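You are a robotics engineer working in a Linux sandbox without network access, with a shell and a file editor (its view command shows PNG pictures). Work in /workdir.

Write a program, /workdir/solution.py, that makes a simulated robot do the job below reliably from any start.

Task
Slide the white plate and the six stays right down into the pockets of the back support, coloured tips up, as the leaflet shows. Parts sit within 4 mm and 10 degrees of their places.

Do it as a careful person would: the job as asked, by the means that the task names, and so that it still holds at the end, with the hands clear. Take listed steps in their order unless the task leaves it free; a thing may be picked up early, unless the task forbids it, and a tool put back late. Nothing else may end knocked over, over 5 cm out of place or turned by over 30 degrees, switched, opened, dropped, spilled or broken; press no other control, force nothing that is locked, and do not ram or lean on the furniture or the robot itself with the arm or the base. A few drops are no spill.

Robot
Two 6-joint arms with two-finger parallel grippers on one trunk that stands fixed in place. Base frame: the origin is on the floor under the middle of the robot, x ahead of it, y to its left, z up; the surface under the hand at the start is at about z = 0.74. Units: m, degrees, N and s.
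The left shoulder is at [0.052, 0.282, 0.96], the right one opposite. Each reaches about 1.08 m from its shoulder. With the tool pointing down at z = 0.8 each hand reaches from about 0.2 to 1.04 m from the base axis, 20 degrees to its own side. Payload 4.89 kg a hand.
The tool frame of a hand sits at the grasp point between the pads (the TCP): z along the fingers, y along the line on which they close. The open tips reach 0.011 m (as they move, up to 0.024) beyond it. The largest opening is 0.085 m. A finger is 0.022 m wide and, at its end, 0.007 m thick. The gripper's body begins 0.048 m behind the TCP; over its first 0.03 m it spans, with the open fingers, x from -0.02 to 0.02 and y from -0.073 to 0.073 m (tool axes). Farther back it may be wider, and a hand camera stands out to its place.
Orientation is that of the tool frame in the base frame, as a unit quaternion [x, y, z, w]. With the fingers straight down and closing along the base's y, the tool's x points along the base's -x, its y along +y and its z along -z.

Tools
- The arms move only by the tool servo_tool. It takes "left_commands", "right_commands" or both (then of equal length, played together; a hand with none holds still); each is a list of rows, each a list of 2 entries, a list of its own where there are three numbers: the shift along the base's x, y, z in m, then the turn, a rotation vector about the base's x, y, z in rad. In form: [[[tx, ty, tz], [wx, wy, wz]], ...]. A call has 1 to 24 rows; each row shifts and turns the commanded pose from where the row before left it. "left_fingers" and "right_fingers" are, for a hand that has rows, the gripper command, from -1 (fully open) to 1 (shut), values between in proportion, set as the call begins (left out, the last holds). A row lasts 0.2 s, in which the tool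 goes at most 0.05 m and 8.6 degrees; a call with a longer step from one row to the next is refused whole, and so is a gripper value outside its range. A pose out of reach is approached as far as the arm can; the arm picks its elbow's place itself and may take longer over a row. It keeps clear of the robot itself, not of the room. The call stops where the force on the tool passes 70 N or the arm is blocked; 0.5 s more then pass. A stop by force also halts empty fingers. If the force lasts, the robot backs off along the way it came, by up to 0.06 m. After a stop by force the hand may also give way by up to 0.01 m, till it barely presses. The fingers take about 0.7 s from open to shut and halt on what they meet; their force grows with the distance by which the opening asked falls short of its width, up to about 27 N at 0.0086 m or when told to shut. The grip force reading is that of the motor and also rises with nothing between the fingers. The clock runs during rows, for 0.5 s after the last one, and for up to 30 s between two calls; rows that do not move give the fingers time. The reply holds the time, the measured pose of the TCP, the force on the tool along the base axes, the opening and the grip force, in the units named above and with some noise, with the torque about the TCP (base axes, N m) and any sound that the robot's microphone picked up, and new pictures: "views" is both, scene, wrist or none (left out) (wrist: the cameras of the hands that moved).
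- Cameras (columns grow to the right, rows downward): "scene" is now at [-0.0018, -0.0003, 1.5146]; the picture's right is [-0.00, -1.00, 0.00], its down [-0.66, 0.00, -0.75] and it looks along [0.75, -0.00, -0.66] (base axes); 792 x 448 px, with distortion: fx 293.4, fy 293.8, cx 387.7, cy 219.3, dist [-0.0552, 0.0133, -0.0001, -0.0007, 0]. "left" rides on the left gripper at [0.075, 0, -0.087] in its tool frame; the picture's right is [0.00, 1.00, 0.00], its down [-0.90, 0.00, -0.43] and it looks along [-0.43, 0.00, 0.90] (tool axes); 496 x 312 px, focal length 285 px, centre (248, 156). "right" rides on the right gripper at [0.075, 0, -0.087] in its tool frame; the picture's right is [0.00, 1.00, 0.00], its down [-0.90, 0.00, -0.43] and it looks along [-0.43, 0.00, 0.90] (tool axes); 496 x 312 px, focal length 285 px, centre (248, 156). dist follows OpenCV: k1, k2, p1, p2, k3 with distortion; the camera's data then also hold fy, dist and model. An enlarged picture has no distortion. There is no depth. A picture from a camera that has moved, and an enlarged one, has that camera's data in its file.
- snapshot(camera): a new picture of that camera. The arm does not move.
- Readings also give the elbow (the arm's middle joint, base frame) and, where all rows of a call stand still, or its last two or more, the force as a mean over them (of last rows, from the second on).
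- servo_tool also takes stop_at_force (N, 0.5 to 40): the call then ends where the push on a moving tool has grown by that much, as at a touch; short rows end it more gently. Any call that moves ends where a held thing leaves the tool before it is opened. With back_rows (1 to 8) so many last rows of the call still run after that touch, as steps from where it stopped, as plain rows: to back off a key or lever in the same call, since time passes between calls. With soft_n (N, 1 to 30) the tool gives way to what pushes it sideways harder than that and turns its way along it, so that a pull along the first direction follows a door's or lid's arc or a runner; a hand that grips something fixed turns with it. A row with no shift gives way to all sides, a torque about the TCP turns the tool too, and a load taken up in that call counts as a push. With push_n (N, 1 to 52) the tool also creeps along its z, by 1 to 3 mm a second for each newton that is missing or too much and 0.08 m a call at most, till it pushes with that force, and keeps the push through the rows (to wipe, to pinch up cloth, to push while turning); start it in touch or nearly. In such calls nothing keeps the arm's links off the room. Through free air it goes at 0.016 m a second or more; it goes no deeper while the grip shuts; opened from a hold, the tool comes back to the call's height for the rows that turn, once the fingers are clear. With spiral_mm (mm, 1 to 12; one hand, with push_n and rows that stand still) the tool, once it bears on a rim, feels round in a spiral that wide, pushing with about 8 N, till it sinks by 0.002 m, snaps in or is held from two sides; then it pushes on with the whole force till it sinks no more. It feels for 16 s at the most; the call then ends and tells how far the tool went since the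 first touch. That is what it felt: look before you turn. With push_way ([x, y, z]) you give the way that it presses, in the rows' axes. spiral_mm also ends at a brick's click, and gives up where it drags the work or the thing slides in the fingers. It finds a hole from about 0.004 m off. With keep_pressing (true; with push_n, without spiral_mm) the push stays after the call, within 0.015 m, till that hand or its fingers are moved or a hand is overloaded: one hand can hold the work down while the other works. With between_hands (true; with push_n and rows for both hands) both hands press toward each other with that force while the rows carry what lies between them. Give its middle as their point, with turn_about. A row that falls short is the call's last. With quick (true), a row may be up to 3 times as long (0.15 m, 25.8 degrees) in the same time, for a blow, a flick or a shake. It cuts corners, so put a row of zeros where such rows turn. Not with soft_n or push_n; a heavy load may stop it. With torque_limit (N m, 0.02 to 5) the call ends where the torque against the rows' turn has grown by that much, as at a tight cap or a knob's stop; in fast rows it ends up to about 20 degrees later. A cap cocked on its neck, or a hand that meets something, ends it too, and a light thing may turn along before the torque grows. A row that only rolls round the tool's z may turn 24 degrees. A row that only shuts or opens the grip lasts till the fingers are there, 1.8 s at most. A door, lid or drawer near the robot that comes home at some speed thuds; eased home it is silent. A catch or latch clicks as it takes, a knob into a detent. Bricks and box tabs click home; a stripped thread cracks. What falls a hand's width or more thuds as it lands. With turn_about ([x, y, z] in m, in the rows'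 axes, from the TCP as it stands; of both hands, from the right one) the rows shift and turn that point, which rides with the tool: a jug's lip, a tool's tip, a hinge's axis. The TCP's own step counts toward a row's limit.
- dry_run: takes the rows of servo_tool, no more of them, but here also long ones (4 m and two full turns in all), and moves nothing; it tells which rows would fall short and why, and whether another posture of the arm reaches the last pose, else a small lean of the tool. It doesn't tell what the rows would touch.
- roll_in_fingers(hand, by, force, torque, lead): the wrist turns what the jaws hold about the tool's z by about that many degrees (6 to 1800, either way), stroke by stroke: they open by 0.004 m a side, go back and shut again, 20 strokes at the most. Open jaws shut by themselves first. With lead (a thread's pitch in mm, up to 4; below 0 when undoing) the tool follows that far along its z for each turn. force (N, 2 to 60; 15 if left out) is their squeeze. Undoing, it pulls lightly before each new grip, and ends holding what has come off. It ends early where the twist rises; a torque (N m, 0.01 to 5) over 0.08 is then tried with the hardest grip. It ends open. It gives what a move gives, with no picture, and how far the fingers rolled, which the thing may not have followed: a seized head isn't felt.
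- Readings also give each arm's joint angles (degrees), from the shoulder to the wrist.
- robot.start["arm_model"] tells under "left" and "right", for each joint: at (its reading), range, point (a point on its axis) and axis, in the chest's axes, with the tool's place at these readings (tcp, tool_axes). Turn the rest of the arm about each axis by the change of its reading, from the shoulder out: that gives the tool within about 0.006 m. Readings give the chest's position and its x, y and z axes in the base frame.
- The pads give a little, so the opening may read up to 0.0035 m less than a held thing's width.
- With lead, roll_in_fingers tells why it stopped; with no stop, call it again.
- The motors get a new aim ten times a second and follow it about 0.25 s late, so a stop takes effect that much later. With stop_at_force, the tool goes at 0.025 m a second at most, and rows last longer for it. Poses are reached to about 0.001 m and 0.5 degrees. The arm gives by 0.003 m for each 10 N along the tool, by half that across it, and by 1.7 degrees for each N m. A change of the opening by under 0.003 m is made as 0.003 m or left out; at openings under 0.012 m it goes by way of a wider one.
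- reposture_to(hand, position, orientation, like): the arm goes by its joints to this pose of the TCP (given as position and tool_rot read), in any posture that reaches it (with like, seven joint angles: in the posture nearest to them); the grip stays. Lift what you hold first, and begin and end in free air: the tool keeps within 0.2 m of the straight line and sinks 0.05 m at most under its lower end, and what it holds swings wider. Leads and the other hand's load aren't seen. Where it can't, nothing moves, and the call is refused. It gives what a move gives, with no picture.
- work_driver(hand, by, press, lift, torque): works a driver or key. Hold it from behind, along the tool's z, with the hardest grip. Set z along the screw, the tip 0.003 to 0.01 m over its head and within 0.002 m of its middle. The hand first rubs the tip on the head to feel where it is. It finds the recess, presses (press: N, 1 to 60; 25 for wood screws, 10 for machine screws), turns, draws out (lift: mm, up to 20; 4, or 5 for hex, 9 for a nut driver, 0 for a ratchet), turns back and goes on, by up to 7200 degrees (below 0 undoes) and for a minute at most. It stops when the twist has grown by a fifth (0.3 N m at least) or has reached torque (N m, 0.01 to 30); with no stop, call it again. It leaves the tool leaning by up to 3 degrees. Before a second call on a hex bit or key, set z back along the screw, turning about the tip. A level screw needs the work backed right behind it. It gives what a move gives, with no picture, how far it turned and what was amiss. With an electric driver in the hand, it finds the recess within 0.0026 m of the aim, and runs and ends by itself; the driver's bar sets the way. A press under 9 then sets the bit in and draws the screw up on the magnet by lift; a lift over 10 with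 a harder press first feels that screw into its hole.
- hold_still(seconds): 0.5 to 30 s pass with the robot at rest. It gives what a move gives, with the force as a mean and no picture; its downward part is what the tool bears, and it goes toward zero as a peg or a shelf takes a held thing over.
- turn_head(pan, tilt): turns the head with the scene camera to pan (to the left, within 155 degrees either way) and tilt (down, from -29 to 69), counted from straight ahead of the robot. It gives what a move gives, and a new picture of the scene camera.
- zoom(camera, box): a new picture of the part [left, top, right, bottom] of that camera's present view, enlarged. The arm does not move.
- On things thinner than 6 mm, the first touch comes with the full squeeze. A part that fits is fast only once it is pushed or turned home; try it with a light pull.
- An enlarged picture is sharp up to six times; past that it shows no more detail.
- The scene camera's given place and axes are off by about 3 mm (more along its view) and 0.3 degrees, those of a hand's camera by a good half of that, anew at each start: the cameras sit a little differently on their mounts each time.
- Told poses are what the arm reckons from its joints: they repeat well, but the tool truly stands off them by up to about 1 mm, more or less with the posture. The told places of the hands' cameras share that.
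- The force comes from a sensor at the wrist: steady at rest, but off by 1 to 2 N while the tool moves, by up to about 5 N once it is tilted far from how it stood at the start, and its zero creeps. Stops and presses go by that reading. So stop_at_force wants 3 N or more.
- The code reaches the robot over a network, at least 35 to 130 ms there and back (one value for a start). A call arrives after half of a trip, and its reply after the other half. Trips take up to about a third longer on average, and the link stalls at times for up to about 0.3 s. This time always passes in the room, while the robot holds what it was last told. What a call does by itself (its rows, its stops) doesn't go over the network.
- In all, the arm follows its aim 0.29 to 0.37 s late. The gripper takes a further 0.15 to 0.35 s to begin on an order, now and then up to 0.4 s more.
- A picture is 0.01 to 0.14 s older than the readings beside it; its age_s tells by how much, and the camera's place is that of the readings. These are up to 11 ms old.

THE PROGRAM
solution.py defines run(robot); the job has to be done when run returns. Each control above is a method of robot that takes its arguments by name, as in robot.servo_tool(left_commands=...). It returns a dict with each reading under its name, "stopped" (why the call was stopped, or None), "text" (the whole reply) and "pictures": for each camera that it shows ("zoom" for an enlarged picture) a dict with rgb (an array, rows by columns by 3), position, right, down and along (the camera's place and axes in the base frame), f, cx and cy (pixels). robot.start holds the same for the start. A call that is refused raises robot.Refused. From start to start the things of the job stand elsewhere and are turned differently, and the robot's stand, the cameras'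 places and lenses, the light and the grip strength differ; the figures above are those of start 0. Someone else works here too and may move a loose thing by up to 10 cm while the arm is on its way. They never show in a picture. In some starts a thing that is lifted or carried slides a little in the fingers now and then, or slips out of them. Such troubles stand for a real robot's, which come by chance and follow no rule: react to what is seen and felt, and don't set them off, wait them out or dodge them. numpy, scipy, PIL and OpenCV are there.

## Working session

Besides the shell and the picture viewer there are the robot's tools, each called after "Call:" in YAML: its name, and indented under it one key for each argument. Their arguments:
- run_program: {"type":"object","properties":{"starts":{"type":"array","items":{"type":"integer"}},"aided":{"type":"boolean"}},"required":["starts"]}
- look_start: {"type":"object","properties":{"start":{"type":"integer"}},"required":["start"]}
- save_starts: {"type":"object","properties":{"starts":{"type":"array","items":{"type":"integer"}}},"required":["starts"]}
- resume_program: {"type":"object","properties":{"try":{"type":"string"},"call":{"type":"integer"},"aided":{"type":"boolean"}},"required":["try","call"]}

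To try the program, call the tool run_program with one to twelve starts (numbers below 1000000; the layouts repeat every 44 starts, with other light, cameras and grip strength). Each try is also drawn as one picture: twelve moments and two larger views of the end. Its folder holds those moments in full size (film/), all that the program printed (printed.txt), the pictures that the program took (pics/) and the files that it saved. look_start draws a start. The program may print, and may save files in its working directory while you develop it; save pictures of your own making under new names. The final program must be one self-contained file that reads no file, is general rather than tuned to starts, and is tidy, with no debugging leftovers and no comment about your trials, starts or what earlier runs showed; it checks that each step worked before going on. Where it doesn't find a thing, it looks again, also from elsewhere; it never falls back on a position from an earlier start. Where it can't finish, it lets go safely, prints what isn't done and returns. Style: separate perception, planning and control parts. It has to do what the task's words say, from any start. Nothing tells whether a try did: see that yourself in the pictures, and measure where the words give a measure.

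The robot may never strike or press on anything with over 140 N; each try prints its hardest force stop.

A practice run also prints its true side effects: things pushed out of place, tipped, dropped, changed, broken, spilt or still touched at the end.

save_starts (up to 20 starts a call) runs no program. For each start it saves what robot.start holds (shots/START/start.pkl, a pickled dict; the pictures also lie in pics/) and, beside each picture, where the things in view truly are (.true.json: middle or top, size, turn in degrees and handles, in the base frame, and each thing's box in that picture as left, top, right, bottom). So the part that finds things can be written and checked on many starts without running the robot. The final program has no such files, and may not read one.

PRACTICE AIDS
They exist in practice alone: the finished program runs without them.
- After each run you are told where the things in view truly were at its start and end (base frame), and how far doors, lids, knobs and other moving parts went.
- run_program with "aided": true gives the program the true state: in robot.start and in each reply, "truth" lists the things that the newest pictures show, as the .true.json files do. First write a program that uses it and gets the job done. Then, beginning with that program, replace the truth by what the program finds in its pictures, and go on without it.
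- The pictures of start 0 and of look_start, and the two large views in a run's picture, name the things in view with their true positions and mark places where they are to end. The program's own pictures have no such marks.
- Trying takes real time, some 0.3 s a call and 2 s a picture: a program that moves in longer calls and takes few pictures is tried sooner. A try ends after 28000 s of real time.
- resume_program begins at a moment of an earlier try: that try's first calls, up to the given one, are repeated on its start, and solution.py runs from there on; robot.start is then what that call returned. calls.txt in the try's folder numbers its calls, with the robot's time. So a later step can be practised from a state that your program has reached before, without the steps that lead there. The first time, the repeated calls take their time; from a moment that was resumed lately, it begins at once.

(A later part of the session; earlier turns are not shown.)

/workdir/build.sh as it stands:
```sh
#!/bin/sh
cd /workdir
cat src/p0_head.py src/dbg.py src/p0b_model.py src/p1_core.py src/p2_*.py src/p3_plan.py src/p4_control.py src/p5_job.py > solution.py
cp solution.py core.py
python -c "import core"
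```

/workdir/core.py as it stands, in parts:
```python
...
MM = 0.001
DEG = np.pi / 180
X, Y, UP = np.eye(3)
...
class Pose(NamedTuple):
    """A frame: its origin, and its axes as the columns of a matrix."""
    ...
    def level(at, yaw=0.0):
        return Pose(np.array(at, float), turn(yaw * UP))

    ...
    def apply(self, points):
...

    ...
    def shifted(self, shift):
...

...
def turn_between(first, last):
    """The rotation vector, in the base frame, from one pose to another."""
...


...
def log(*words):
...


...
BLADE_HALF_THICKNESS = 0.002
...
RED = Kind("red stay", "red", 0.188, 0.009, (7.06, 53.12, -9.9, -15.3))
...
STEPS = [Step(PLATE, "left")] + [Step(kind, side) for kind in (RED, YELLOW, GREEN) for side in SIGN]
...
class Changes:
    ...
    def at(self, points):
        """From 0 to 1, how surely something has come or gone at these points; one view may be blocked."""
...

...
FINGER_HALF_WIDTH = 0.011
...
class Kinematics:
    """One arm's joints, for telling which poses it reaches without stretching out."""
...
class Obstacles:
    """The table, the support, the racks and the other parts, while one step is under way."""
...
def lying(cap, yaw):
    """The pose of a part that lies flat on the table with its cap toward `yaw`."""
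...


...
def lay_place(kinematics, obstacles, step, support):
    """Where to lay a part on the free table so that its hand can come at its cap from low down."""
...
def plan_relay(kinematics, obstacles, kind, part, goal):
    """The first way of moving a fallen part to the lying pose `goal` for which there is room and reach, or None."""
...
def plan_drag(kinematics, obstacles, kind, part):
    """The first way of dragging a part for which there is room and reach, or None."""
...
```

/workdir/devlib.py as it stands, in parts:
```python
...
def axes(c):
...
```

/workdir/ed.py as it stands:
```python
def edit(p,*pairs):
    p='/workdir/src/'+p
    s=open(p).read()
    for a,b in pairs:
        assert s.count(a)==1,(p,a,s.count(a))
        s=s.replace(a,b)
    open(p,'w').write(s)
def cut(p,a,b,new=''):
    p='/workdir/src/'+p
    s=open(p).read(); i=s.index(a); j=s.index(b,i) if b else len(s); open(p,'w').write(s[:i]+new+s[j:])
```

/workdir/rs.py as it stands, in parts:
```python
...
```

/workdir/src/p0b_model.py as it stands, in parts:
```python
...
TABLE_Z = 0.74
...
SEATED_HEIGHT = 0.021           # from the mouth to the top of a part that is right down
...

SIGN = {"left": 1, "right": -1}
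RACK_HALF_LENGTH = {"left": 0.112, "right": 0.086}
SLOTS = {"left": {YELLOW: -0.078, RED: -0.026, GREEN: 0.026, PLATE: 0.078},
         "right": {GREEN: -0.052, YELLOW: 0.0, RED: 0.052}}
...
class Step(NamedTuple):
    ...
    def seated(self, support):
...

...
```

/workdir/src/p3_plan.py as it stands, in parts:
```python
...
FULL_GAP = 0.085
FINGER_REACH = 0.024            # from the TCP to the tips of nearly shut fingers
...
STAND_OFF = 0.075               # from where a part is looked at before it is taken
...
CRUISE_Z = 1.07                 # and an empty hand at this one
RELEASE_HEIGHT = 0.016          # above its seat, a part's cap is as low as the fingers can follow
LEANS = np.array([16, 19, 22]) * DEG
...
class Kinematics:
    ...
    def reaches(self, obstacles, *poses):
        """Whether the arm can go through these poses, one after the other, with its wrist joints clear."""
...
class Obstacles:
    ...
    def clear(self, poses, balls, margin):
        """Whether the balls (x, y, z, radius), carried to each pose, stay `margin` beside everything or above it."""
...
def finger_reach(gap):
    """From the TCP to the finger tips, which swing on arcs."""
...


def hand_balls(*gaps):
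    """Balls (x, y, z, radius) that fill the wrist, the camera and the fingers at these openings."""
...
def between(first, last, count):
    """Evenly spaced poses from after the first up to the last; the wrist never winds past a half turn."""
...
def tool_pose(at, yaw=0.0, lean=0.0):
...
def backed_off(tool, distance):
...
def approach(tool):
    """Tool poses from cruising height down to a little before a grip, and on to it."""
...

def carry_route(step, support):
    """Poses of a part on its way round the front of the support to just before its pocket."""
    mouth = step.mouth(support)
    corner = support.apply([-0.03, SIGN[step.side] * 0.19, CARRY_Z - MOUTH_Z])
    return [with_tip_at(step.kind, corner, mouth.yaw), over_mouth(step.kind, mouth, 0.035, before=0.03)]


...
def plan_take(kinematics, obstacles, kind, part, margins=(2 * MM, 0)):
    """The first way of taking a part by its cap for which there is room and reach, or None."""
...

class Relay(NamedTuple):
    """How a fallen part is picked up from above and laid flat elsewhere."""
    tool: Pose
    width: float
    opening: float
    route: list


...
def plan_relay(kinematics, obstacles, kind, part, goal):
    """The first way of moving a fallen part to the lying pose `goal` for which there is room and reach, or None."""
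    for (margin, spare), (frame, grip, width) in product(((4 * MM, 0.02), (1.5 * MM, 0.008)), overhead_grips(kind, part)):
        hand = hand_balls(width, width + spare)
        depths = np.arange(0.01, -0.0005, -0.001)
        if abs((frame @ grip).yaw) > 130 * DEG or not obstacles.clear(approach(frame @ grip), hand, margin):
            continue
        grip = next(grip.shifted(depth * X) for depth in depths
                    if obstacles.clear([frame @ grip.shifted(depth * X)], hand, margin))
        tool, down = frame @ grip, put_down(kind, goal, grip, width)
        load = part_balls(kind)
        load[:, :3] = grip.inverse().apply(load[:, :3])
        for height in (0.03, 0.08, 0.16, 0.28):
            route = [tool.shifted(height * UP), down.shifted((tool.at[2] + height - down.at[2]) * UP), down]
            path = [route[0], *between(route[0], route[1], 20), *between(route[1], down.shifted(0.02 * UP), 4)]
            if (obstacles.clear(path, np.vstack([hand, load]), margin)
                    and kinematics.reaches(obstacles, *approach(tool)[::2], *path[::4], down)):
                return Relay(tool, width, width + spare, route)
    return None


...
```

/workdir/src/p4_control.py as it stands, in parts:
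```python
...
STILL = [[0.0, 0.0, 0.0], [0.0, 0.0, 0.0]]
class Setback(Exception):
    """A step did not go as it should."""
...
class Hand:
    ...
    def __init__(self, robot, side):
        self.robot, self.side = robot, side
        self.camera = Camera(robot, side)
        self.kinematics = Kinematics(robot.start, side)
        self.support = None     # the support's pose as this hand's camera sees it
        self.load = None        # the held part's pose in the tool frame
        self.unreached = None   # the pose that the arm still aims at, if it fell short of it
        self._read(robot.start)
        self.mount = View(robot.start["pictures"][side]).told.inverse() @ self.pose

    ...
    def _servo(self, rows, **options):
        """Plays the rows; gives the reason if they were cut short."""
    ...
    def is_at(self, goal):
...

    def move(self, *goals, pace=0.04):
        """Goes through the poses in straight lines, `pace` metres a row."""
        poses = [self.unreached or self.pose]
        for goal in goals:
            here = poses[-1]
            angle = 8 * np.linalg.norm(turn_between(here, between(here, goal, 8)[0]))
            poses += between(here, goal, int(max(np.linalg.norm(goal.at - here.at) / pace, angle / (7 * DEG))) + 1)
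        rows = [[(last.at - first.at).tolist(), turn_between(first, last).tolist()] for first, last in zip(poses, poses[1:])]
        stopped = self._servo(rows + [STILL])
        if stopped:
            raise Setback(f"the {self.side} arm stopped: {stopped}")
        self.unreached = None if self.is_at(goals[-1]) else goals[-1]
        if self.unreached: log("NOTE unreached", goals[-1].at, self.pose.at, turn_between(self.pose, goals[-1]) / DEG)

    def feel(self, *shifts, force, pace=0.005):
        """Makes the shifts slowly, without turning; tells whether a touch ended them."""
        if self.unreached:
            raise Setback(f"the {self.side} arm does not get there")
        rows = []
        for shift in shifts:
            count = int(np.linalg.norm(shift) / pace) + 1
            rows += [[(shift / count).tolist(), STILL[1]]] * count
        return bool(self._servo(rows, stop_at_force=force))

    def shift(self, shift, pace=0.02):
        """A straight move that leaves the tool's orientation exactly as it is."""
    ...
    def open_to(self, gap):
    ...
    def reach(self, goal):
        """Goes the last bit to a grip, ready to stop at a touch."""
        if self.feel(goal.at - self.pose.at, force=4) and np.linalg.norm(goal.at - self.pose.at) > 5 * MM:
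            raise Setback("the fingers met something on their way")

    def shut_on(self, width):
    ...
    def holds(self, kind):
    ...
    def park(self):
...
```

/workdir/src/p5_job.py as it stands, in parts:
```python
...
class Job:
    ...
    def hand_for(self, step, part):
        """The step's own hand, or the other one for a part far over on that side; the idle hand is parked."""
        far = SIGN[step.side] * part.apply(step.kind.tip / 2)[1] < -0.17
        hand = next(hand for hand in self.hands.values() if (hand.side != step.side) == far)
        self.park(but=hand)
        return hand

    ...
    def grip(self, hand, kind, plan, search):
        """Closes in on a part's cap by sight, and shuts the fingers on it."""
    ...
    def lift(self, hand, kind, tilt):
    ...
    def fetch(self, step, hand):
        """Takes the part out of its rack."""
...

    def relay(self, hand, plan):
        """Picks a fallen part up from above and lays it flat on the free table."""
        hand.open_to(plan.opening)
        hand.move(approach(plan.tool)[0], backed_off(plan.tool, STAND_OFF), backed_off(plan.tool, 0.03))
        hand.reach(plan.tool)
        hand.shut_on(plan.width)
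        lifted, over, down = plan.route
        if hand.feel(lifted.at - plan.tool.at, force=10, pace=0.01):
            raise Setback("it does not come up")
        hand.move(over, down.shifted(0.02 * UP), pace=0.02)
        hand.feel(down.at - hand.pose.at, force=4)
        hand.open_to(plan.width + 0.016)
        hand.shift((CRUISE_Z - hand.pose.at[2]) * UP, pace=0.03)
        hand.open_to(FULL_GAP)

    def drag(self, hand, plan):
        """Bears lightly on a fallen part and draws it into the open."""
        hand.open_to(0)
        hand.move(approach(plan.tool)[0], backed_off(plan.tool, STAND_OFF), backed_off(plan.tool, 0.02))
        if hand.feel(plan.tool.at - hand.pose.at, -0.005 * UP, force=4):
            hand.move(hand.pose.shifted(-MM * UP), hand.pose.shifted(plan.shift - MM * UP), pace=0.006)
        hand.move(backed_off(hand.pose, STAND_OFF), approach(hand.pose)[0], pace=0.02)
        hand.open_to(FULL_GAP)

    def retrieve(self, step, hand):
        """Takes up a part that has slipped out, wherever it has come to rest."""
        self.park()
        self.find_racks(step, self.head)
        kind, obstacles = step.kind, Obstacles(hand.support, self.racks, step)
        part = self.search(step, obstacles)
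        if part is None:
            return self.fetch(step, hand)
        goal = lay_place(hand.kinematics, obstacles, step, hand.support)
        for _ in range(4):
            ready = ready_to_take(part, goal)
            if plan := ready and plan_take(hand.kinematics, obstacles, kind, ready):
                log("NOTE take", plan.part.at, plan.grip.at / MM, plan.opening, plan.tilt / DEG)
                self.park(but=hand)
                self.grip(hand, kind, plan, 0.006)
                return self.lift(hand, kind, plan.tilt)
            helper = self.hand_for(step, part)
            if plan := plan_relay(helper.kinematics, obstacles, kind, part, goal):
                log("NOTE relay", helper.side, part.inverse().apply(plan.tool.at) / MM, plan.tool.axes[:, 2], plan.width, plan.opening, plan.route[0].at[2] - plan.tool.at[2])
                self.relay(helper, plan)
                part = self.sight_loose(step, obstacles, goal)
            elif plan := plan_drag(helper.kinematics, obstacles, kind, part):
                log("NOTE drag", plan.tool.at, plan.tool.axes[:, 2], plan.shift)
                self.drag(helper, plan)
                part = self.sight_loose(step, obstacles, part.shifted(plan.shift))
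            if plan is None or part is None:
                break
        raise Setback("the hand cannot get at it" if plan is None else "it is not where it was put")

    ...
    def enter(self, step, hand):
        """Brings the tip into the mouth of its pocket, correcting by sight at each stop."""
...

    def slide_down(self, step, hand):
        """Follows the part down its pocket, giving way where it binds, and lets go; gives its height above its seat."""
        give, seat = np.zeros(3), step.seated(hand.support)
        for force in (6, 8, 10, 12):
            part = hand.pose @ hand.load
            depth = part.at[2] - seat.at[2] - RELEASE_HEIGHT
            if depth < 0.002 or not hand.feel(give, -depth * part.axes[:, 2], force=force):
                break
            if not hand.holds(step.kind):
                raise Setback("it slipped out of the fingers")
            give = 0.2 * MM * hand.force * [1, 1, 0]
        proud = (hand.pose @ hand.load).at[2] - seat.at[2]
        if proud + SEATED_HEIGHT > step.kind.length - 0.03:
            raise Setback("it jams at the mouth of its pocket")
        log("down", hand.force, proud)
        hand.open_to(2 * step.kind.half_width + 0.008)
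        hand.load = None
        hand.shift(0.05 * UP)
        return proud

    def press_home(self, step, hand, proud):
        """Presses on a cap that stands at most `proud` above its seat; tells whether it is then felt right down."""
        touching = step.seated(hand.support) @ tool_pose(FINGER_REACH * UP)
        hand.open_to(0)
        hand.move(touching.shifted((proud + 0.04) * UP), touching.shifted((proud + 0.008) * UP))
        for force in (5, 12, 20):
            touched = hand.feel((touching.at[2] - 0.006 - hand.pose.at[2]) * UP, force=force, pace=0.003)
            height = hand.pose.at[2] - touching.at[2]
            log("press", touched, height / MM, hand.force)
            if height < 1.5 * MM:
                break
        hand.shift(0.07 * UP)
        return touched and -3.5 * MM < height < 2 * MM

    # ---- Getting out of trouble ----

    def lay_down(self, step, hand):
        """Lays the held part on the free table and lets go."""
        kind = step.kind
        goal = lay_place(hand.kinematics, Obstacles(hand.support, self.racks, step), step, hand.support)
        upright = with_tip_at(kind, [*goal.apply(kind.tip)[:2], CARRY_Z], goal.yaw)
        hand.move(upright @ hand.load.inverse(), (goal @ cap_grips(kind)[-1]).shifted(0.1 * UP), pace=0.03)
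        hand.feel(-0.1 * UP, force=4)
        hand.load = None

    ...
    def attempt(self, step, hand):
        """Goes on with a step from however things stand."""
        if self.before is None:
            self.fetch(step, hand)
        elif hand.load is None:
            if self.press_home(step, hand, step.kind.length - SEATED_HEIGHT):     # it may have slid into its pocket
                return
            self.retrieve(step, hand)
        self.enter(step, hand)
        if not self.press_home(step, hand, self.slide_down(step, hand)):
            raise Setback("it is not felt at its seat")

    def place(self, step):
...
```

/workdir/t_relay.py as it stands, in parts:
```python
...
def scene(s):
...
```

Call:
run_program:
  starts: [10,3,18,7]
  aided: true

```text
start 10: the program ran to its end; ended at 736 s after 597 calls; force stops 0; side effects: none; picture: runs/026_start10/film.png
truly, at the start (base frame, m): lumbar plate middle [0.983, 0.26, 0.849], turned -86.0 degrees; red tipped stay middle [0.88, 0.252, 0.842], turned -86.0 degrees; red tipped stay middle [0.77, -0.309, 0.842], turned -101.0 degrees; yellow tipped stay middle [0.829, 0.248, 0.829], turned -86.0 degrees; yellow tipped stay middle [0.72, -0.299, 0.829], turned -101.0 degrees; green tipped stay middle [0.669, -0.289, 0.815], turned -101.0 degrees; green tipped stay middle [0.933, 0.256, 0.815], turned -86.0 degrees
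truly, at the end (base frame, m): lumbar plate middle [0.709, -0.001, 0.871], turned -90.0 degrees; red tipped stay middle [0.88, 0.252, 0.842], turned -86.0 degrees; red tipped stay middle [0.717, -0.054, 0.868], turned -75.0 degrees; yellow tipped stay middle [0.829, 0.248, 0.829], turned -86.0 degrees; yellow tipped stay middle [0.731, -0.09, 0.865], turned -62.0 degrees; green tipped stay middle [0.756, -0.123, 0.863], turned -44.0 degrees; green tipped stay middle [0.933, 0.256, 0.815], turned -86.0 degrees
The white plate: the left arm stopped: dropped on purpose
The white plate: the left arm does not get there
The white plate: the left arm does not get there
The white plate: the left arm does not get there
The white plate: the left arm does not get there
The white plate: the left arm does not get there
The left red stay: the left arm does not get there
The left red stay: the left arm does not get there
The left red stay: the left arm does not get there
The left red stay: the left arm does not get there
The left red stay: the left arm does not get there
The left red stay: the left arm does not get there
The right red stay: the right arm stopped: dropped on purpose
The left yellow stay: the left arm does not get there
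The left yellow stay: the left arm does not get there
The left yellow stay: the left arm does not get there
The left yellow stay: the left arm does not get there
The left yellow stay: the left arm does not get there
The left yellow stay: the left arm does not get there
The right yellow stay: the right arm stopped: dropped on purpose
The right yellow stay: the right arm stopped: stopped in row 7 (right hand): the held thing left the tool; the commanded pose is now the measured one
The left green stay: the left arm does not get there
The left green stay: the left arm does not get there
The left green stay: the left arm does not get there
The left green stay: the left arm does not get there
The left green stay: the left arm does not get there
The left green stay: the left arm does not get there
The right green stay: the right arm stopped: dropped on purpose

start 3: the program ran to its end; ended at 805 s after 580 calls; force stops 0; side effects: none; picture: runs/026_start3/film.png
truly, at the start (base frame, m): lumbar plate middle [0.82, 0.386, 0.849], turned -98.0 degrees; red tipped stay middle [0.717, 0.4, 0.842], turned -98.0 degrees; red tipped stay middle [0.809, -0.138, 0.842], turned -106.0 degrees; yellow tipped stay middle [0.666, 0.407, 0.829], turned -98.0 degrees; yellow tipped stay middle [0.759, -0.124, 0.829], turned -106.0 degrees; green tipped stay middle [0.71, -0.109, 0.815], turned -106.0 degrees; green tipped stay middle [0.77, 0.393, 0.815], turned -98.0 degrees; long stay holder middle [0.746, 0.396, 0.762], turned -98.0 degrees
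truly, at the end (base frame, m): lumbar plate middle [0.66, 0.149, 0.871], turned -91.0 degrees; red tipped stay middle [0.667, 0.203, 0.868], turned 75.0 degrees; red tipped stay middle [0.777, -0.131, 0.864], turned -106.0 degrees; yellow tipped stay middle [0.682, 0.24, 0.865], turned -120.0 degrees; yellow tipped stay middle [0.758, -0.123, 0.829], turned -106.0 degrees; green tipped stay middle [0.71, -0.109, 0.815], turned -106.0 degrees; green tipped stay middle [0.707, 0.272, 0.863], turned -136.0 degrees
The white plate: the left arm stopped: dropped on purpose
The left red stay: the left arm stopped: dropped on purpose
The right red stay: the right arm stopped: dropped on purpose
The right red stay: the right arm does not get there
The right red stay: the right arm does not get there
The right red stay: the right arm does not get there
The right red stay: the right arm does not get there
The right red stay: the right arm does not get there
The left yellow stay: the left arm stopped: dropped on purpose
The right yellow stay: the right arm does not get there
The right yellow stay: the right arm does not get there
The right yellow stay: the right arm does not get there
The right yellow stay: the right arm does not get there
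The right yellow stay: the right arm does not get there
The right yellow stay: the right arm does not get there
The right green stay: the right arm does not get there
The right green stay: the right arm does not get there
The right green stay: the right arm does not get there
The right green stay: the right arm does not get there
The right green stay: the right arm does not get there
The right green stay: the right arm does not get there

start 18: the program ran to its end; ended at 1118 s after 695 calls; force stops 0; side effects: none; picture: runs/026_start18/film.png
truly, at the start (base frame, m): lumbar plate middle [0.988, 0.317, 0.849], turned -107.0 degrees; red tipped stay middle [0.889, 0.347, 0.842], turned -107.0 degrees; red tipped stay middle [0.881, -0.183, 0.842], turned -97.0 degrees; yellow tipped stay middle [0.84, 0.362, 0.829], turned -107.0 degrees; yellow tipped stay middle [0.83, -0.178, 0.829], turned -97.0 degrees; green tipped stay middle [0.778, -0.172, 0.815], turned -97.0 degrees; green tipped stay middle [0.94, 0.332, 0.815], turned -107.0 degrees
truly, at the end (base frame, m): lumbar plate middle [1.119, 0.269, 0.763], turned -117.0 degrees; red tipped stay middle [0.717, 0.153, 0.868], turned 74.0 degrees; red tipped stay middle [0.635, -0.088, 0.743], turned 83.0 degrees; yellow tipped stay middle [0.731, 0.19, 0.865], turned -118.0 degrees; yellow tipped stay middle [0.83, -0.178, 0.829], turned -97.0 degrees; green tipped stay middle [0.778, -0.172, 0.815], turned -97.0 degrees; green tipped stay middle [0.757, 0.223, 0.863], turned -136.0 degrees
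The white plate: the left arm stopped: dropped on purpose
The white plate: the hand cannot get at it
The white plate: the hand cannot get at it
The white plate: the hand cannot get at it
The white plate: the hand cannot get at it
The white plate: the hand cannot get at it
The left red stay: the left arm stopped: dropped on purpose
The right red stay: the right arm stopped: dropped on purpose
The right red stay: the right arm does not get there
The right red stay: the right arm does not get there
The right red stay: the right arm does not get there
The right red stay: the right arm does not get there
The right red stay: the right arm does not get there
The left yellow stay: the left arm stopped: dropped on purpose
The right yellow stay: the right arm does not get there
The right yellow stay: the right arm does not get there
The right yellow stay: the right arm does not get there
The right yellow stay: the right arm does not get there
The right yellow stay: the right arm does not get there
The right yellow stay: the right arm does not get there
The left green stay: the left arm stopped: dropped on purpose
The right green stay: the right arm does not get there
The right green stay: the right arm does not get there
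The right green stay: the right arm does not get there
The right green stay: the right arm does not get there
The right green stay: the right arm does not get there
The right green stay: the right arm does not get there

start 7: the program ran to its end; ended at 1405 s after 915 calls; force stops 0; side effects: ls stay0 on the floor; picture: runs/026_start7/film.png
truly, at the start (base frame, m): lumbar plate middle [0.73, 0.356, 0.849], turned -99.0 degrees; red tipped stay middle [0.628, 0.372, 0.842], turned -99.0 degrees; red tipped stay middle [0.748, -0.196, 0.842], turned -84.0 degrees; yellow tipped stay middle [0.577, 0.379, 0.829], turned -99.0 degrees; yellow tipped stay middle [0.697, -0.201, 0.829], turned -84.0 degrees; green tipped stay middle [0.645, -0.207, 0.815], turned -84.0 degrees; green tipped stay middle [0.68, 0.363, 0.815], turned -99.0 degrees
truly, at the end (base frame, m): lumbar plate middle [0.365, 0.21, 0.003], turned 82.0 degrees; red tipped stay middle [0.668, 0.153, 0.868], turned -105.0 degrees; red tipped stay middle [0.667, 0.046, 0.868], turned -75.0 degrees; yellow tipped stay middle [0.682, 0.19, 0.865], turned -122.0 degrees; yellow tipped stay middle [0.681, 0.01, 0.865], turned -62.0 degrees; green tipped stay middle [0.706, -0.023, 0.863], turned -43.0 degrees; green tipped stay middle [0.706, 0.222, 0.863], turned -136.0 degrees
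The white plate: the left arm stopped: dropped on purpose
The white plate: the left arm stopped: stopped in row 5 (left hand): the held thing left the tool; the commanded pose is now the measured one
The white plate: the left arm stopped: stopped in row 10 (left hand): the held thing left the tool; the commanded pose is now the measured one
The white plate: it is not where it was seen
The white plate: it is not where it was seen
The white plate: it is not where it was seen
The left red stay: the left arm stopped: dropped on purpose
The left red stay: the left arm stopped: stopped in row 10 (left hand): the held thing left the tool; the commanded pose is now the measured one
The left red stay: the left arm stopped: stopped in row 14 (left hand): the held thing left the tool; the commanded pose is now the measured one
The right red stay: the right arm stopped: dropped on purpose
The left yellow stay: the left arm stopped: dropped on purpose
The right yellow stay: the right arm stopped: dropped on purpose
The left green stay: the left arm stopped: dropped on purpose
The right green stay: the right arm stopped: dropped on purpose
```

```bash
cd /workdir && for s in 10 3 18; do echo "# $s"; grep -E "unreached|TEXT.*(short|reach)|FAILED|NOTE (take|relay|drag)" runs/026_start$s/log.txt | grep -v "on purpose" | awk '/unreached/{n++} n<5' | tail -9 | cut -c1-330; done; python rs.py 026_start7 wp,lr | head -50
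```

```text
# 10
44 TEXT left hand out of reach, approached as far as the arm can: row 12 (row 12: joint 3 at its end (1 is at the shoulder); short by 0.018 m and 0.0 degrees)
44 NOTE unreached [ 0.711 -0.     1.185] [0.701 0.014 1.219] [ 0.458  0.113 -0.153]
44 FAILED the left arm does not get there
45 NOTE unreached [0.45 0.36 1.27] [0.44  0.374 1.304] [ 0.458  0.229 -0.115]
48 TEXT left hand out of reach, approached as far as the arm can: row 12 (row 12: joint 3 at its end (1 is at the shoulder); short by 0.029 m and 0.0 degrees)
48 NOTE unreached [ 0.711 -0.     1.185] [0.684 0.037 1.253] [ 0.343  0.227 -0.153]
48 FAILED the left arm does not get there
49 NOTE unreached [0.45 0.36 1.27] [0.422 0.396 1.339] [ 0.344  0.229 -0.115]
52 TEXT left hand out of reach, approached as far as the arm can: row 12 (row 12: joint 3 at its end (1 is at the shoulder); short by 0.033 m and 0.0 degrees)
# 3
235 TEXT right hand out of reach, approached as far as the arm can: row 13 (row 13: joint 3 at its end (1 is at the shoulder); short by 0.027 m and 1.0 degrees)
235 NOTE unreached [0.671 0.096 1.161] [0.659 0.073 1.196] [0.083 0.242 0.754]
235 FAILED the right arm does not get there
236 NOTE unreached [ 0.45 -0.36  1.27] [ 0.437 -0.383  1.305] [-0.115  0.344  0.917]
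239 TEXT right hand out of reach, approached as far as the arm can: row 13 (row 13: joint 3 at its end (1 is at the shoulder); short by 0.028 m and 1.0 degrees)
239 NOTE unreached [0.671 0.096 1.161] [0.646 0.048 1.231] [-0.29  0.42  2.13]
239 FAILED the right arm does not get there
240 NOTE unreached [ 0.45 -0.36  1.27] [ 0.425 -0.409  1.341] [0.   0.46 1.72]
243 TEXT right hand out of reach, approached as far as the arm can: row 13 (row 13: joint 3 at its end (1 is at the shoulder); short by 0.031 m and 1.0 degrees)
# 18
293 TEXT right hand out of reach, approached as far as the arm can: row 13 (row 13: joint 3 at its end (1 is at the shoulder); short by 0.035 m and 1.0 degrees)
293 NOTE unreached [0.718 0.047 1.161] [0.699 0.017 1.198] [-0.031  0.227  1.215]
293 FAILED the right arm does not get there
294 NOTE unreached [ 0.45 -0.36  1.27] [ 0.431 -0.39   1.307] [0.115 0.458 1.031]
297 TEXT right hand out of reach, approached as far as the arm can: row 13 (row 13: joint 3 at its end (1 is at the shoulder); short by 0.028 m and 1.0 degrees)
297 NOTE unreached [0.718 0.047 1.161] [ 0.683 -0.006  1.233] [-0.18  0.44  1.91]
297 FAILED the right arm does not get there
298 NOTE unreached [ 0.45 -0.36  1.27] [ 0.415 -0.413  1.342] [0.   0.46 1.72]
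301 TEXT right hand out of reach, approached as far as the arm can: row 13 (row 13: joint 3 at its end (1 is at the shoulder); short by 0.03 m and 1.0 degrees)
# 026_start7
== wp
45 truth [0.507, 0.144, 0.743] -70.0 89 [0.738, 0.748]
48 spot 0.8273 [0.497 0.141 0.763] [0.935 0.356 -0.001] 1459
57 loose [0.543 0.615 0.635] [0.411 0.111 0.743] [-0.94 -0.342 0.001] [-0.341 0.939 0.052] [1 1 1]
57 NOTE relay left [18.67 0.96 -10. ] [-0.001 -0. -1. ] 0.05 0.07 0.03
61 gap 50.0 [-0.3 -0.1 0.6]
76 loose [0.679 0.595 0.675] [0.438 0.141 0.744] [0.182 0.983 0.001] [-0.981 0.181 0.071] [1 1 1]
76 NOTE take [0.438 0.141 0.744] [-15.47 0. -3.57] 0.076 2.0
88 gap 50.0 [-0.1 -1. -2. ]
91   at [0.436 0.124 1.055] [-0.7 -0.2 -0.3] 0.0067
91 FAILED the left arm stopped: stopped in row 5 (left hand): the held thing left the tool; the commanded pose
106 truth [0.448, 0.237, 0.743] 174.0 89 [0.738, 0.748]
109 spot 0.6624 [0.44 0.229 0.759] [-0.054 -0.999 -0.009] 1321
118 loose [0.591 0.677 0.671] [0.457 0.339 0.744] [0.098 0.995 0.005] [0.993 -0.098 -0.068] [1 1 1]
118 NOTE relay left [17.65 -1.19 -10. ] [0. 0.005 -1. ] 0.05 0.07 0.03
122 gap 50.0 [-0.3 0.1 0.1]
137 loose [0.679 0.601 0.673] [0.438 0.139 0.744] [0.175 0.985 0.002] [-0.982 0.174 0.077] [1 1 1]
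137 NOTE take [0.438 0.139 0.744] [-15.47 0. -3.57] 0.076 2.0
149 gap 50.0 [0.1 -0.9 -1. ]
152   at [0.435 0.117 1.189] [-0.7 -0.3 -1. ] 0.0
152 FAILED the left arm stopped: stopped in row 10 (left hand): the held thing left the tool; the commanded po
165 truth [0.365, 0.21, 0.003] 82.0 89 [-0.002, 0.008]
168 spot 0.1256 [0.691 0.408 0.769] [0.94 -0.333 -0.065] 73
177 loose [0.166 0.18 0.176] [0.588 0.443 0.769] [-0.985 0.169 -0.039] [0.041 0.448 0.893] [1 1 1]
177 spot 0.1654 [1.053 -0.265 0.808] [-0.642 0.535 0.549] 5539
187 loose [0.292 0.264 0.298] [0.974 -0.26 0.868] [0.493 0.153 -0.856] [-0.204 0.977 0.057] [1 1 1]
187 spot 0.1654 [0.909 -0.075 0.821] [0.596 -0.482 -0.642] 4889
197 loose [0.222 0.277 0.304] [0.846 -0.075 0.909] [-0.726 0.223 0.65 ] [-0.574 0.324 -0.752] [1 1 1]
197 spot 0.1625 [1. 0.054 0.818] [-0.718 0.343 0.606] 4281
206 loose [0.181 0.139 0.215] [0.979 0.096 0.899] [0.592 0.537 -0.601] [-0.741 0.657 -0.143] [1 1 1]
210 truth [0.365, 0.21, 0.003] 82.0 89 [-0.002, 0.008]
217 FAILED it is not where it was seen
231 truth [0.365, 0.21, 0.003] 82.0 89 [-0.002, 0.008]
234 spot 0.1152 [0.748 0.387 0.764] [0.91 -0.415 0.006] 52
237 truth [0.365, 0.21, 0.003] 82.0 89 [-0.002, 0.008]
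244 FAILED it is not where it was seen
258 truth [0.365, 0.21, 0.003] 82.0 89 [-0.002, 0.008]
261 spot 0.1982 [0.939 0.085 0.836] [-0.479 0.229 0.847] 135
270 loose [0.257 0.208 0.278] [0.859 0.101 0.926] [-0.437 -0.324 0.839] [-0.139 0.946 0.293] [1 1 1]
270 spot 0.1127 [0.737 0.388 0.759] [-0.853 0.522 0. ] 56
274 truth [0.365, 0.21, 0.003] 82.0 89 [-0.002, 0.008]
281 FAILED it is not where it was seen
284 FAILED STEP the white plate could not be put in
== lr
316 truth [0.701, 0.299, 0.743] 94.0 89 [0.738, 0.748]
319 spot 0.4798 [0.699 0.293 0.748] [-0.998 -0.057 0.003] 339
328 loose [0.482 0.691 0.685] [0.795 0.307 0.745] [0.997 0.074 -0.002] [0.065 -0.888 -0.454] [1 1 1]
328 NOTE relay left [19.55 -9.97 -3.81] [-0.26 -0.019 -0.965] 0.018 0.026 0.16
332 gap 18.0 [-0.1 -0.3 0.6]
```

```bash
cd /workdir && python - <<'EOF'
from ed import *
edit('p4_control.py',
('''        self.unreached = None   # the pose that the arm still aims at, if it fell short of it
''',''),
('''                self.unreached = None
''',''),
('''        if self.unreached:
            raise Setback(f"the {self.side} arm does not get there")
''',''))
cut('p4_control.py','    def move(self, *goals','    def feel(self','''    def _go(self, goals, pace):
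        poses = [self.pose]
        for goal in goals:
            here = poses[-1]
            angle = 8 * np.linalg.norm(turn_between(here, between(here, goal, 8)[0]))
            poses += between(here, goal, int(max(np.linalg.norm(goal.at - here.at) / pace, angle / (7 * DEG))) + 1)
        rows = [[(last.at - first.at).tolist(), turn_between(first, last).tolist()] for first, last in zip(poses, poses[1:])]
        stopped = self._servo(rows + [STILL])
        if stopped:
            raise Setback(f"the {self.side} arm stopped: {stopped}")

    def move(self, *goals, pace=0.04):
        """Goes through the poses in straight lines, `pace` metres a row, and makes up for falling short."""
        self._go(goals, pace)
        if not self.is_at(goals[-1]):
            log("NOTE unreached", goals[-1].at, self.pose.at, turn_between(self.pose, goals[-1]) / DEG)
            self._go(goals[-1:], pace)

''')
edit('p4_control.py',
('''        if self.feel(goal.at - self.pose.at, force=4) and np.linalg.norm(goal.at - self.pose.at) > 5 * MM:
            raise Setback("the fingers met something on their way")''','''        self.feel(goal.at - self.pose.at, force=4)
        if not self.is_at(goal):
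            raise Setback("the fingers did not get there")'''))

edit('p3_plan.py',
('''RELEASE_HEIGHT = 0.016 ''','''HOLD_HEIGHT = 0.03              # a lying part is held up by this much, so that the pads get round its cap
RELEASE_HEIGHT = 0.016 '''),
('''class Relay(NamedTuple):
    """How a fallen part is picked up from above and laid flat elsewhere."""
    tool: Pose
    width: float
    opening: float
    route: list
''','''class Pick(NamedTuple):
    """How a fallen part is picked up from above, and the tool's poses from there on."""
    tool: Pose
    width: float
    opening: float
    route: list


def plan_hold(kinematics, obstacles, kind, part):
    """How the other hand can hold a flat part up by its blade, or None."""
    width = 2 * (kind.half_width - MM)
    tips = tool_pose([*part.apply(-max(0.09, kind.length / 2) * UP)[:2], TABLE_Z + 0.7 * MM], part.yaw)
    tool = backed_off(tips, finger_reach(width))
    way_in = approach(tool)
    if obstacles.clear(way_in, hand_balls(width, width + 0.02), 4 * MM) and kinematics.reaches(obstacles, *way_in[::2]):
        return Pick(tool, width, width + 0.02, [tool.shifted(HOLD_HEIGHT * UP)])
    return None
'''),
('return Relay(tool','return Pick(tool'))

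p='p5_job.py'
edit(p,
('''        far = SIGN[step.side] * part.apply(step.kind.tip / 2)[1] < -0.17
        hand = next(hand for hand in self.hands.values() if (hand.side != step.side) == far)
''','''        far = SIGN[step.side] * part.apply(step.kind.tip / 2)[1] < -0.17
        hand = self.hands[OTHER[step.side] if far else step.side]
'''))
edit('p0b_model.py',('''SIGN = {"left": 1, "right": -1}
''','''SIGN = {"left": 1, "right": -1}
OTHER = {"left": "right", "right": "left"}
'''))
cut(p,'    def relay(self','    def drag(self','''    def pick_up(self, hand, plan):
        hand.open_to(plan.opening)
        hand.move(approach(plan.tool)[0], backed_off(plan.tool, STAND_OFF), backed_off(plan.tool, 0.03))
        hand.reach(plan.tool)
        hand.shut_on(plan.width)
        if hand.feel(plan.route[0].at - plan.tool.at, force=10, pace=0.01):
            raise Setback("it does not come up")

    def let_go(self, hand, plan):
        hand.open_to(plan.width + 0.016)
        hand.shift((CRUISE_Z - hand.pose.at[2]) * UP, pace=0.03)
        hand.open_to(FULL_GAP)

    def relay(self, hand, plan):
        """Picks a fallen part up from above and lays it flat on the free table."""
        _, over, down = plan.route
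        self.pick_up(hand, plan)
        hand.move(over, down.shifted(0.02 * UP), pace=0.02)
        hand.feel(down.at - hand.pose.at, force=4)
        self.let_go(hand, plan)

''')
edit(p,('''    def retrieve(self, step, hand):''','''    def take_loose(self, step, obstacles, part):
        """Takes a loose part by its cap, the other hand holding a flat one up; tells whether there was a way."""
        kind, hand, other = step.kind, self.hands[step.side], self.hands[OTHER[step.side]]
        hold = plan_hold(other.kinematics, obstacles, kind, part) if part.axes[2, 2] < 0.5 else None
        plan = plan_take(hand.kinematics, obstacles, kind, part.shifted(HOLD_HEIGHT * UP) if hold else part)
        if plan is None:
            return False
        log("NOTE take", plan.part.at, plan.grip.at / MM, plan.opening, plan.tilt / DEG, hold is not None)
        self.park()
        if hold:
            self.pick_up(other, hold)
        self.grip(hand, kind, plan, 0.008)
        if hold:
            self.let_go(other, hold)
            other.park()
        self.lift(hand, kind, plan.tilt)
        return True

    def retrieve(self, step, hand):'''),
('''            if plan := ready and plan_take(hand.kinematics, obstacles, kind, ready):
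                log("NOTE take", plan.part.at, plan.grip.at / MM, plan.opening, plan.tilt / DEG)
                self.park(but=hand)
                self.grip(hand, kind, plan, 0.006)
                return self.lift(hand, kind, plan.tilt)
''','''            if ready and self.take_loose(step, obstacles, ready):
                return
'''),
('''            return self.fetch(step, hand)
        goal''','''            self.fetch(step, hand)
            return
        goal'''))
cut(p,'    def slide_down(self','    # ---- Getting out of trouble','''    def slide_down(self, step, hand):
        """Follows the part down its pocket, giving way where it binds, and lets go."""
        give, seat = np.zeros(3), step.seated(hand.support)
        for force in (6, 8, 10, 12):
            part = hand.pose @ hand.load
            depth = part.at[2] - seat.at[2] - RELEASE_HEIGHT
            if depth < 0.002 or not hand.feel(give, -depth * part.axes[:, 2], force=force):
                break
            if not hand.holds(step.kind):
                raise Setback("it slipped out of the fingers")
            give = 0.2 * MM * hand.force * [1, 1, 0]
        proud = (hand.pose @ hand.load).at[2] - seat.at[2]
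        if proud + SEATED_HEIGHT > step.kind.length - 0.03:
            raise Setback("it jams at the mouth of its pocket")
        log("down", hand.force, proud)
        hand.open_to(2 * step.kind.half_width + 0.008)
        hand.load = None
        hand.shift(0.05 * UP)
        if proud > RELEASE_HEIGHT + 0.005:
            raise Setback("it binds in its pocket")

    def press_home(self, step, hand):
        """Comes straight down on the cap with shut fingers; tells whether it is felt right down."""
        touching = on_cap(step, hand.support, 0).at[2]
        for force in (5, 12, 20):
            touched = hand.feel((touching - 0.006 - hand.pose.at[2]) * UP, force=force, pace=0.003)
            height = hand.pose.at[2] - touching
            log("press", touched, height / MM, hand.force)
            if height < 1.5 * MM:
                break
        hand.shift(0.07 * UP)
        return touched and -3.5 * MM < height < 2 * MM

    def put_in(self, step, hand):
        self.enter(step, hand)
        self.slide_down(step, hand)
        hand.open_to(0)
        hand.move(*(on_cap(step, hand.support, RELEASE_HEIGHT + spare) for spare in (0.04, 0.008)))
        if not self.press_home(step, hand):
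            raise Setback("it is not felt at its seat")

''')
edit(p,('''    def lay_down(self, step, hand):''','''    def feel_in_pocket(self, step, hand):
        """Whether a part that has left the fingers is in its pocket, and right down after a press."""
        over = on_cap(step, hand.support, 0.09)
        hand.open_to(0)
        hand.move(over @ Pose.level(0.05 * X))
        if hand.feel(over.at - hand.pose.at, force=4):
            hand.move(over @ Pose.level(0.05 * X))
            return False
        return self.press_home(step, hand)

    def lay_down(self, step, hand):'''),
('''            if self.press_home(step, hand, step.kind.length - SEATED_HEIGHT):     # it may have slid into its pocket
''','''            if self.feel_in_pocket(step, hand):
'''),
('''        self.enter(step, hand)
        if not self.press_home(step, hand, self.slide_down(step, hand)):
            raise Setback("it is not felt at its seat")
''','''        self.put_in(step, hand)
'''))
edit('p3_plan.py',('''def carry_route(''','''def on_cap(step, support, height):
    """The tool's pose with its shut finger tips at a height above the cap of a part that is right down."""
    return step.seated(support) @ tool_pose((FINGER_REACH + height) * UP)


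def carry_route('''))
EOF
./mkdrop.sh 3 6 36 && python -c "import solution"
```

```text
(no output)
```

Call:
run_program:
  starts: [10,7]
  aided: true

```text
start 10: the program ran to its end; ended at 858 s after 618 calls; force stops 0; side effects: none; picture: runs/027_start10/film.png
truly, at the start (base frame, m): lumbar plate middle [0.983, 0.26, 0.849], turned -86.0 degrees; red tipped stay middle [0.88, 0.252, 0.842], turned -86.0 degrees; red tipped stay middle [0.77, -0.309, 0.842], turned -101.0 degrees; yellow tipped stay middle [0.829, 0.248, 0.829], turned -86.0 degrees; yellow tipped stay middle [0.72, -0.299, 0.829], turned -101.0 degrees; green tipped stay middle [0.669, -0.289, 0.815], turned -101.0 degrees; green tipped stay middle [0.933, 0.256, 0.815], turned -86.0 degrees
truly, at the end (base frame, m): lumbar plate middle [0.71, 0.0, 0.871], turned -90.0 degrees; red tipped stay middle [0.717, 0.054, 0.868], turned 74.0 degrees; red tipped stay middle [0.717, -0.054, 0.868], turned -75.0 degrees; yellow tipped stay middle [0.732, 0.089, 0.865], turned -118.0 degrees; yellow tipped stay middle [0.731, -0.09, 0.865], turned -62.0 degrees; green tipped stay middle [0.756, -0.123, 0.862], turned -41.0 degrees; green tipped stay middle [0.756, 0.122, 0.863], turned -136.0 degrees
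The white plate: the left arm stopped: dropped on purpose
The left red stay: the left arm stopped: dropped on purpose
The left red stay: the left arm stopped: stopped in row 5 (left hand): the held thing left the tool; the commanded pose is now the measured one
The right red stay: the right arm stopped: dropped on purpose
The left yellow stay: the left arm stopped: dropped on purpose
The right yellow stay: the right arm stopped: dropped on purpose
The right green stay: the right arm stopped: dropped on purpose
The right green stay: the right arm stopped: stopped in row 12 (right hand): the held thing left the tool; the commanded pose is now the measured one

start 7: the program ran to its end; ended at 1082 s after 737 calls; force stops 0; side effects: none; picture: runs/027_start7/film.png
truly, at the start (base frame, m): lumbar plate middle [0.73, 0.356, 0.849], turned -99.0 degrees; red tipped stay middle [0.628, 0.372, 0.842], turned -99.0 degrees; red tipped stay middle [0.748, -0.196, 0.842], turned -84.0 degrees; yellow tipped stay middle [0.577, 0.379, 0.829], turned -99.0 degrees; yellow tipped stay middle [0.697, -0.201, 0.829], turned -84.0 degrees; green tipped stay middle [0.645, -0.207, 0.815], turned -84.0 degrees; green tipped stay middle [0.68, 0.363, 0.815], turned -99.0 degrees
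truly, at the end (base frame, m): lumbar plate middle [0.66, 0.099, 0.871], turned 90.0 degrees; red tipped stay middle [0.688, 0.298, 0.743], turned 84.0 degrees; red tipped stay middle [0.666, 0.046, 0.868], turned -75.0 degrees; yellow tipped stay middle [0.682, 0.189, 0.865], turned -118.0 degrees; yellow tipped stay middle [0.682, 0.01, 0.865], turned -62.0 degrees; green tipped stay middle [0.706, -0.023, 0.863], turned -45.0 degrees; green tipped stay middle [0.707, 0.223, 0.863], turned -137.0 degrees
The white plate: the left arm stopped: dropped on purpose
The white plate: it does not come up
The left red stay: the left arm stopped: dropped on purpose
The left red stay: the hand cannot get at it
The left red stay: the hand cannot get at it
The left red stay: the hand cannot get at it
The left red stay: the hand cannot get at it
The left red stay: the hand cannot get at it
The right red stay: the right arm stopped: dropped on purpose
The left yellow stay: the left arm stopped: dropped on purpose
The right yellow stay: the right arm stopped: dropped on purpose
The left green stay: the left arm stopped: dropped on purpose
The right green stay: the right arm stopped: dropped on purpose
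```

```bash
cd /workdir && grep -hE "unreached|TEXT.*(short|reach)" runs/027*/log.txt | cut -c1-220 | head; python rs.py 027_start10 lr,rg | grep -v spot; python rs.py 027_start7 wp,lr | grep -v spot | head -32; grep -h "NOTE take" runs/027*/log.txt | cut -c1-120
```

```text
# 027_start10
== lr
82 truth [0.598, 0.265, 0.749] -27.0 90 [0.739, 0.758]
94 loose [0.352 0.569 0.579] [0.515 0.31 0.748] [-0.889 0.457 0.003] [0.101 0.203 -0.974] [1 1 1]
94 NOTE relay left [3.85 -16.53 -10. ] [-0.003 0.002 -1. ] 0.008 0.028 0.03
98 gap 7.9 [0. 0.4 0.2]
100   at [0.523 0.25 0.796] [0.4 0.4 -1.3] 0.0
100 FAILED the left arm stopped: stopped in row 5 (left hand): the held thing left the tool; the commanded pos
115 truth [0.593, 0.234, 0.749] -39.0 90 [0.739, 0.758]
127 loose [0.34 0.592 0.593] [0.521 0.294 0.748] [-0.777 0.63 0.006] [-0.049 -0.051 -0.998] [1 1 1]
127 NOTE relay left [-1.19 -16.93 -10. ] [-0.005 0.004 -1. ] 0.008 0.028 0.03
131 gap 7.9 [0. 0.5 0. ]
146 loose [0.729 0.511 0.729] [0.539 0.141 0.744] [0.364 0.931 0.001] [-0.878 0.343 0.334] [1 1 1]
146 NOTE take [0.539 0.141 0.774] [-2.76 -0. -0.39] 0.044 2.0 True
151 gap 16.1 [1.3 -0.7 0.5]
163 gap 18.0 [-1. 0.2 0.3]
== rg
495 truth [0.756, 0.122, 0.863] -136.0 0 [0.795, 0.93]
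507 loose [0.229 0.218 0.236] [1.129 0.174 0.831] [-0.607 0.45 0.655] [-0.371 -0.889 0.268] [0 0 0]
516 loose [0.169 0.207 0.209] [0.988 0.238 0.849] [-0.445 -0.45 0.774] [-0.173 0.891 0.419] [0 0 0]
525 loose [0.225 0.247 0.375] [0.952 0.238 0.873] [-0.38 -0.197 0.904] [0.067 -0.98 -0.185] [0 0 0]
534 loose [0.202 0.167 0.246] [1.049 0.293 0.748] [0.509 0.298 -0.807] [0.389 -0.917 -0.094] [0 0 0]
538 truth [0.756, 0.122, 0.863] -136.0 0 [0.795, 0.93]
552 gap 18.0 [1. -0.7 0.3]
555   at [0.732 -0.146 1.079] [0.4 -1.8 0. ] 0.0
555 FAILED the right arm stopped: stopped in row 12 (right hand): the held thing left the tool; the commanded 
568 truth [0.74, -0.137, 0.819] -45.0 11 [0.751, 0.886]
568 truth [0.756, 0.122, 0.863] -136.0 0 [0.795, 0.93]
580 loose [0.635 0.395 0.637] [0.749 -0.129 0.886] [0.123 0.129 0.984] [-0.73 0.683 0.002] [1 1 1]
580 NOTE take [0.749 -0.129 0.886] [-16.78 0. -0.63] 0.044 2.0 False
592 gap 18.0 [0.4 -1.9 0.4]
# 027_start7
== wp
45 truth [0.548, 0.187, 0.743] -35.0 89 [0.738, 0.748]
57 loose [0.594 0.653 0.67 ] [0.489 0.106 0.747] [-0.571 -0.821 0.015] [0.818 -0.57 -0.071] [1 1 1]
57 NOTE relay left [-15.65 -1.11 -10. ] [-0.009 -0.013 -1. ] 0.05 0.07 0.03
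62 gap 50.0 [-1.2 0.4 5.1]
78 loose [0.683 0.608 0.674] [0.438 0.143 0.745] [0.177 0.984 0.009] [-0.982 0.176 0.07 ] [1 1 1]
78 NOTE take [0.438 0.143 0.774] [-2.76 -0. -0.39] 0.076 2.0 True
83 gap 48.0 [-0.1 0.2 -0.3]
84   at [0.421 0.043 0.792] [-0.1 0.2 -0.5] 0.0367
84 FAILED it does not come up
99 truth [0.423, 0.039, 0.743] 172.0 89 [0.738, 0.748]
111 loose [0.679 0.606 0.668] [0.437 0.14 0.746] [0.144 0.989 0.01 ] [0.985 -0.143 -0.097] [1 1 1]
111 NOTE take [0.437 0.14 0.774] [-2.76 -0. -0.39] 0.076 2.0 True
116 gap 48.0 [-0.1 0. 0. ]
128 gap 50.0 [1.1 -1.5 -2.7]
143 SLID [0. -0.11 -5.64] [-0.032 -0.044 0.093]
== lr
190 truth [0.688, 0.298, 0.743] 84.0 89 [0.738, 0.748]
202 loose [0.67 0.466 0.671] [0.781 0.288 0.745] [0.994 -0.113 0.003] [0.106 0.923 -0.369] [1 1 1]
202 FAILED the hand cannot get at it
214 truth [0.688, 0.298, 0.743] 84.0 89 [0.738, 0.748]
226 loose [0.691 0.476 0.69 ] [0.781 0.289 0.746] [0.994 -0.111 0.005] [-0.104 -0.913 0.394] [1 1 1]
226 FAILED the hand cannot get at it
238 truth [0.688, 0.298, 0.743] 84.0 89 [0.738, 0.748]
250 loose [0.694 0.481 0.696] [0.781 0.289 0.745] [0.994 -0.111 0. ] [-0.102 -0.912 0.396] [1 1 1]
250 FAILED the hand cannot get at it
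262 truth [0.688, 0.298, 0.743] 84.0 89 [0.738, 0.748]
274 loose [0.682 0.476 0.679] [0.781 0.289 0.745] [0.994 -0.11 -0.001] [-0.101 -0.914 0.393] [1 1 1]
274 FAILED the hand cannot get at it
286 truth [0.688, 0.298, 0.743] 84.0 89 [0.738, 0.748]
298 loose [0.686 0.475 0.689] [0.781 0.289 0.744] [0.994 -0.111 0.002] [0.106 0.946 -0.306] [1 1 1]
146 NOTE take [0.539 0.141 0.774] [-2.76 -0.   -0.39] 0.044 2.0 True
388 NOTE take [ 0.74  -0.117  0.894] [-19.78   0.    -0.63] 0.044 2.0 False
580 NOTE take [ 0.749 -0.129  0.886] [-16.78   0.    -0.63] 0.044 2.0 False
78 NOTE take [0.438 0.143 0.774] [-2.76 -0.   -0.39] 0.076 2.0 True
111 NOTE take [0.437 0.14  0.774] [-2.76 -0.   -0.39] 0.076 2.0 True
579 NOTE take [0.698 0.228 0.886] [-16.78   0.    -0.63] 0.044 2.0 False
```

```bash
cd /workdir && ./build.sh; grep -E "^19[0-9] rack|calibrated" runs/027_start7/log.txt | head -4; cat > t_tmp.py <<'EOF'
from t_relay import *
st,sup,racks=scene(7)
print(sup.at,{k:(v.at,v.yaw/DEG) for k,v in racks.items()})
step=STEPS[1];k=Kinematics(st,'left');ob=Obstacles(sup,racks,step)
part=lying([0.781,0.289],-6.4*DEG)
print(plan_relay(k,ob,RED,part,lay_place(k,ob,step,sup)) is not None)
d=plan_drag(k,ob,RED,part);print(d)
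hand=hand_balls(0)
for heading in (0,30,60,90,-30,-60):
  for lean in (10,25,45):
    tips = tool_pose(part.apply(-0.175 * UP) + BLADE_HALF_THICKNESS * UP, heading*DEG, lean*DEG)
    tool=tips @ Pose.level([-FINGER_HALF_WIDTH, 0, -FINGER_REACH])
    bad=[i for i in range(len(hand)) if not ob.clear([tool],hand[i:i+1],3*MM)]
    print(heading,lean,[np.round(hand[i,:3]*1000) for i in bad[:3]],ob.clear(approach(tool),hand,3*MM),k.reaches(ob,*approach(tool)[::3]))
EOF
python t_tmp.py
```

```text
8 calibrated left 0.2282 [0.659 0.101 0.951] 0.1007 [0.652 0.094 0.951]
12 calibrated right -1.9119 [0.656 0.1   0.951] -0.4576 [0.652 0.094 0.951]
[0.66  0.1   0.951] {'left': (array([0.657, 0.368, 0.785]), np.float64(-7.815293546766876)), 'right': (array([ 0.7  , -0.201,  0.785]), np.float64(5.59933933652057))}
False
Drag(tool=Pose(at=array([0.681, 0.3  , 0.772]), axes=array([[-0.785, -0.5  ,  0.366],
       [-0.453,  0.866,  0.211],
       [-0.423,  0.   , -0.906]])), shift=array([-0.07,  0.  ,  0.  ]))
0 10 [array([  0.,  12., -18.])] False True
0 25 [array([  0.,  12., -18.]), array([  0.,  50., -70.])] False True
0 45 [array([ 75.,   0., -87.]), array([  0.,  20., -45.])] False True
30 10 [array([  0.,  12., -18.]), array([  0.,  50., -70.])] False True
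30 25 [] True True
30 45 [array([ 75.,   0., -87.])] False True
60 10 [array([-11.,   7.,  24.])] False True
60 25 [] True True
60 45 [array([ 75.,   0., -87.])] False True
90 10 [array([-11.,  -7.,  24.])] False True
90 25 [] True True
90 45 [array([ 75.,   0., -87.]), array([   0.,    0., -210.]), array([   0.,    0., -270.])] False True
-30 10 [array([ 75.,   0., -87.])] False True
-30 25 [array([   0.,    0., -110.]), array([   0.,    0., -160.]), array([  0.,  12., -18.])] False True
-30 45 [array([ 75.,   0., -87.]), array([   0.,    0., -110.]), array([  0.,  12., -18.])] False True
-60 10 [array([ 75.,   0., -87.]), array([   0.,    0., -160.])] False True
-60 25 [array([ 75.,   0., -87.]), array([   0.,    0., -110.]), array([   0.,    0., -160.])] False True
-60 45 [array([ 75.,   0., -87.]), array([   0.,    0., -110.]), array([   0.,    0., -160.])] False True
```

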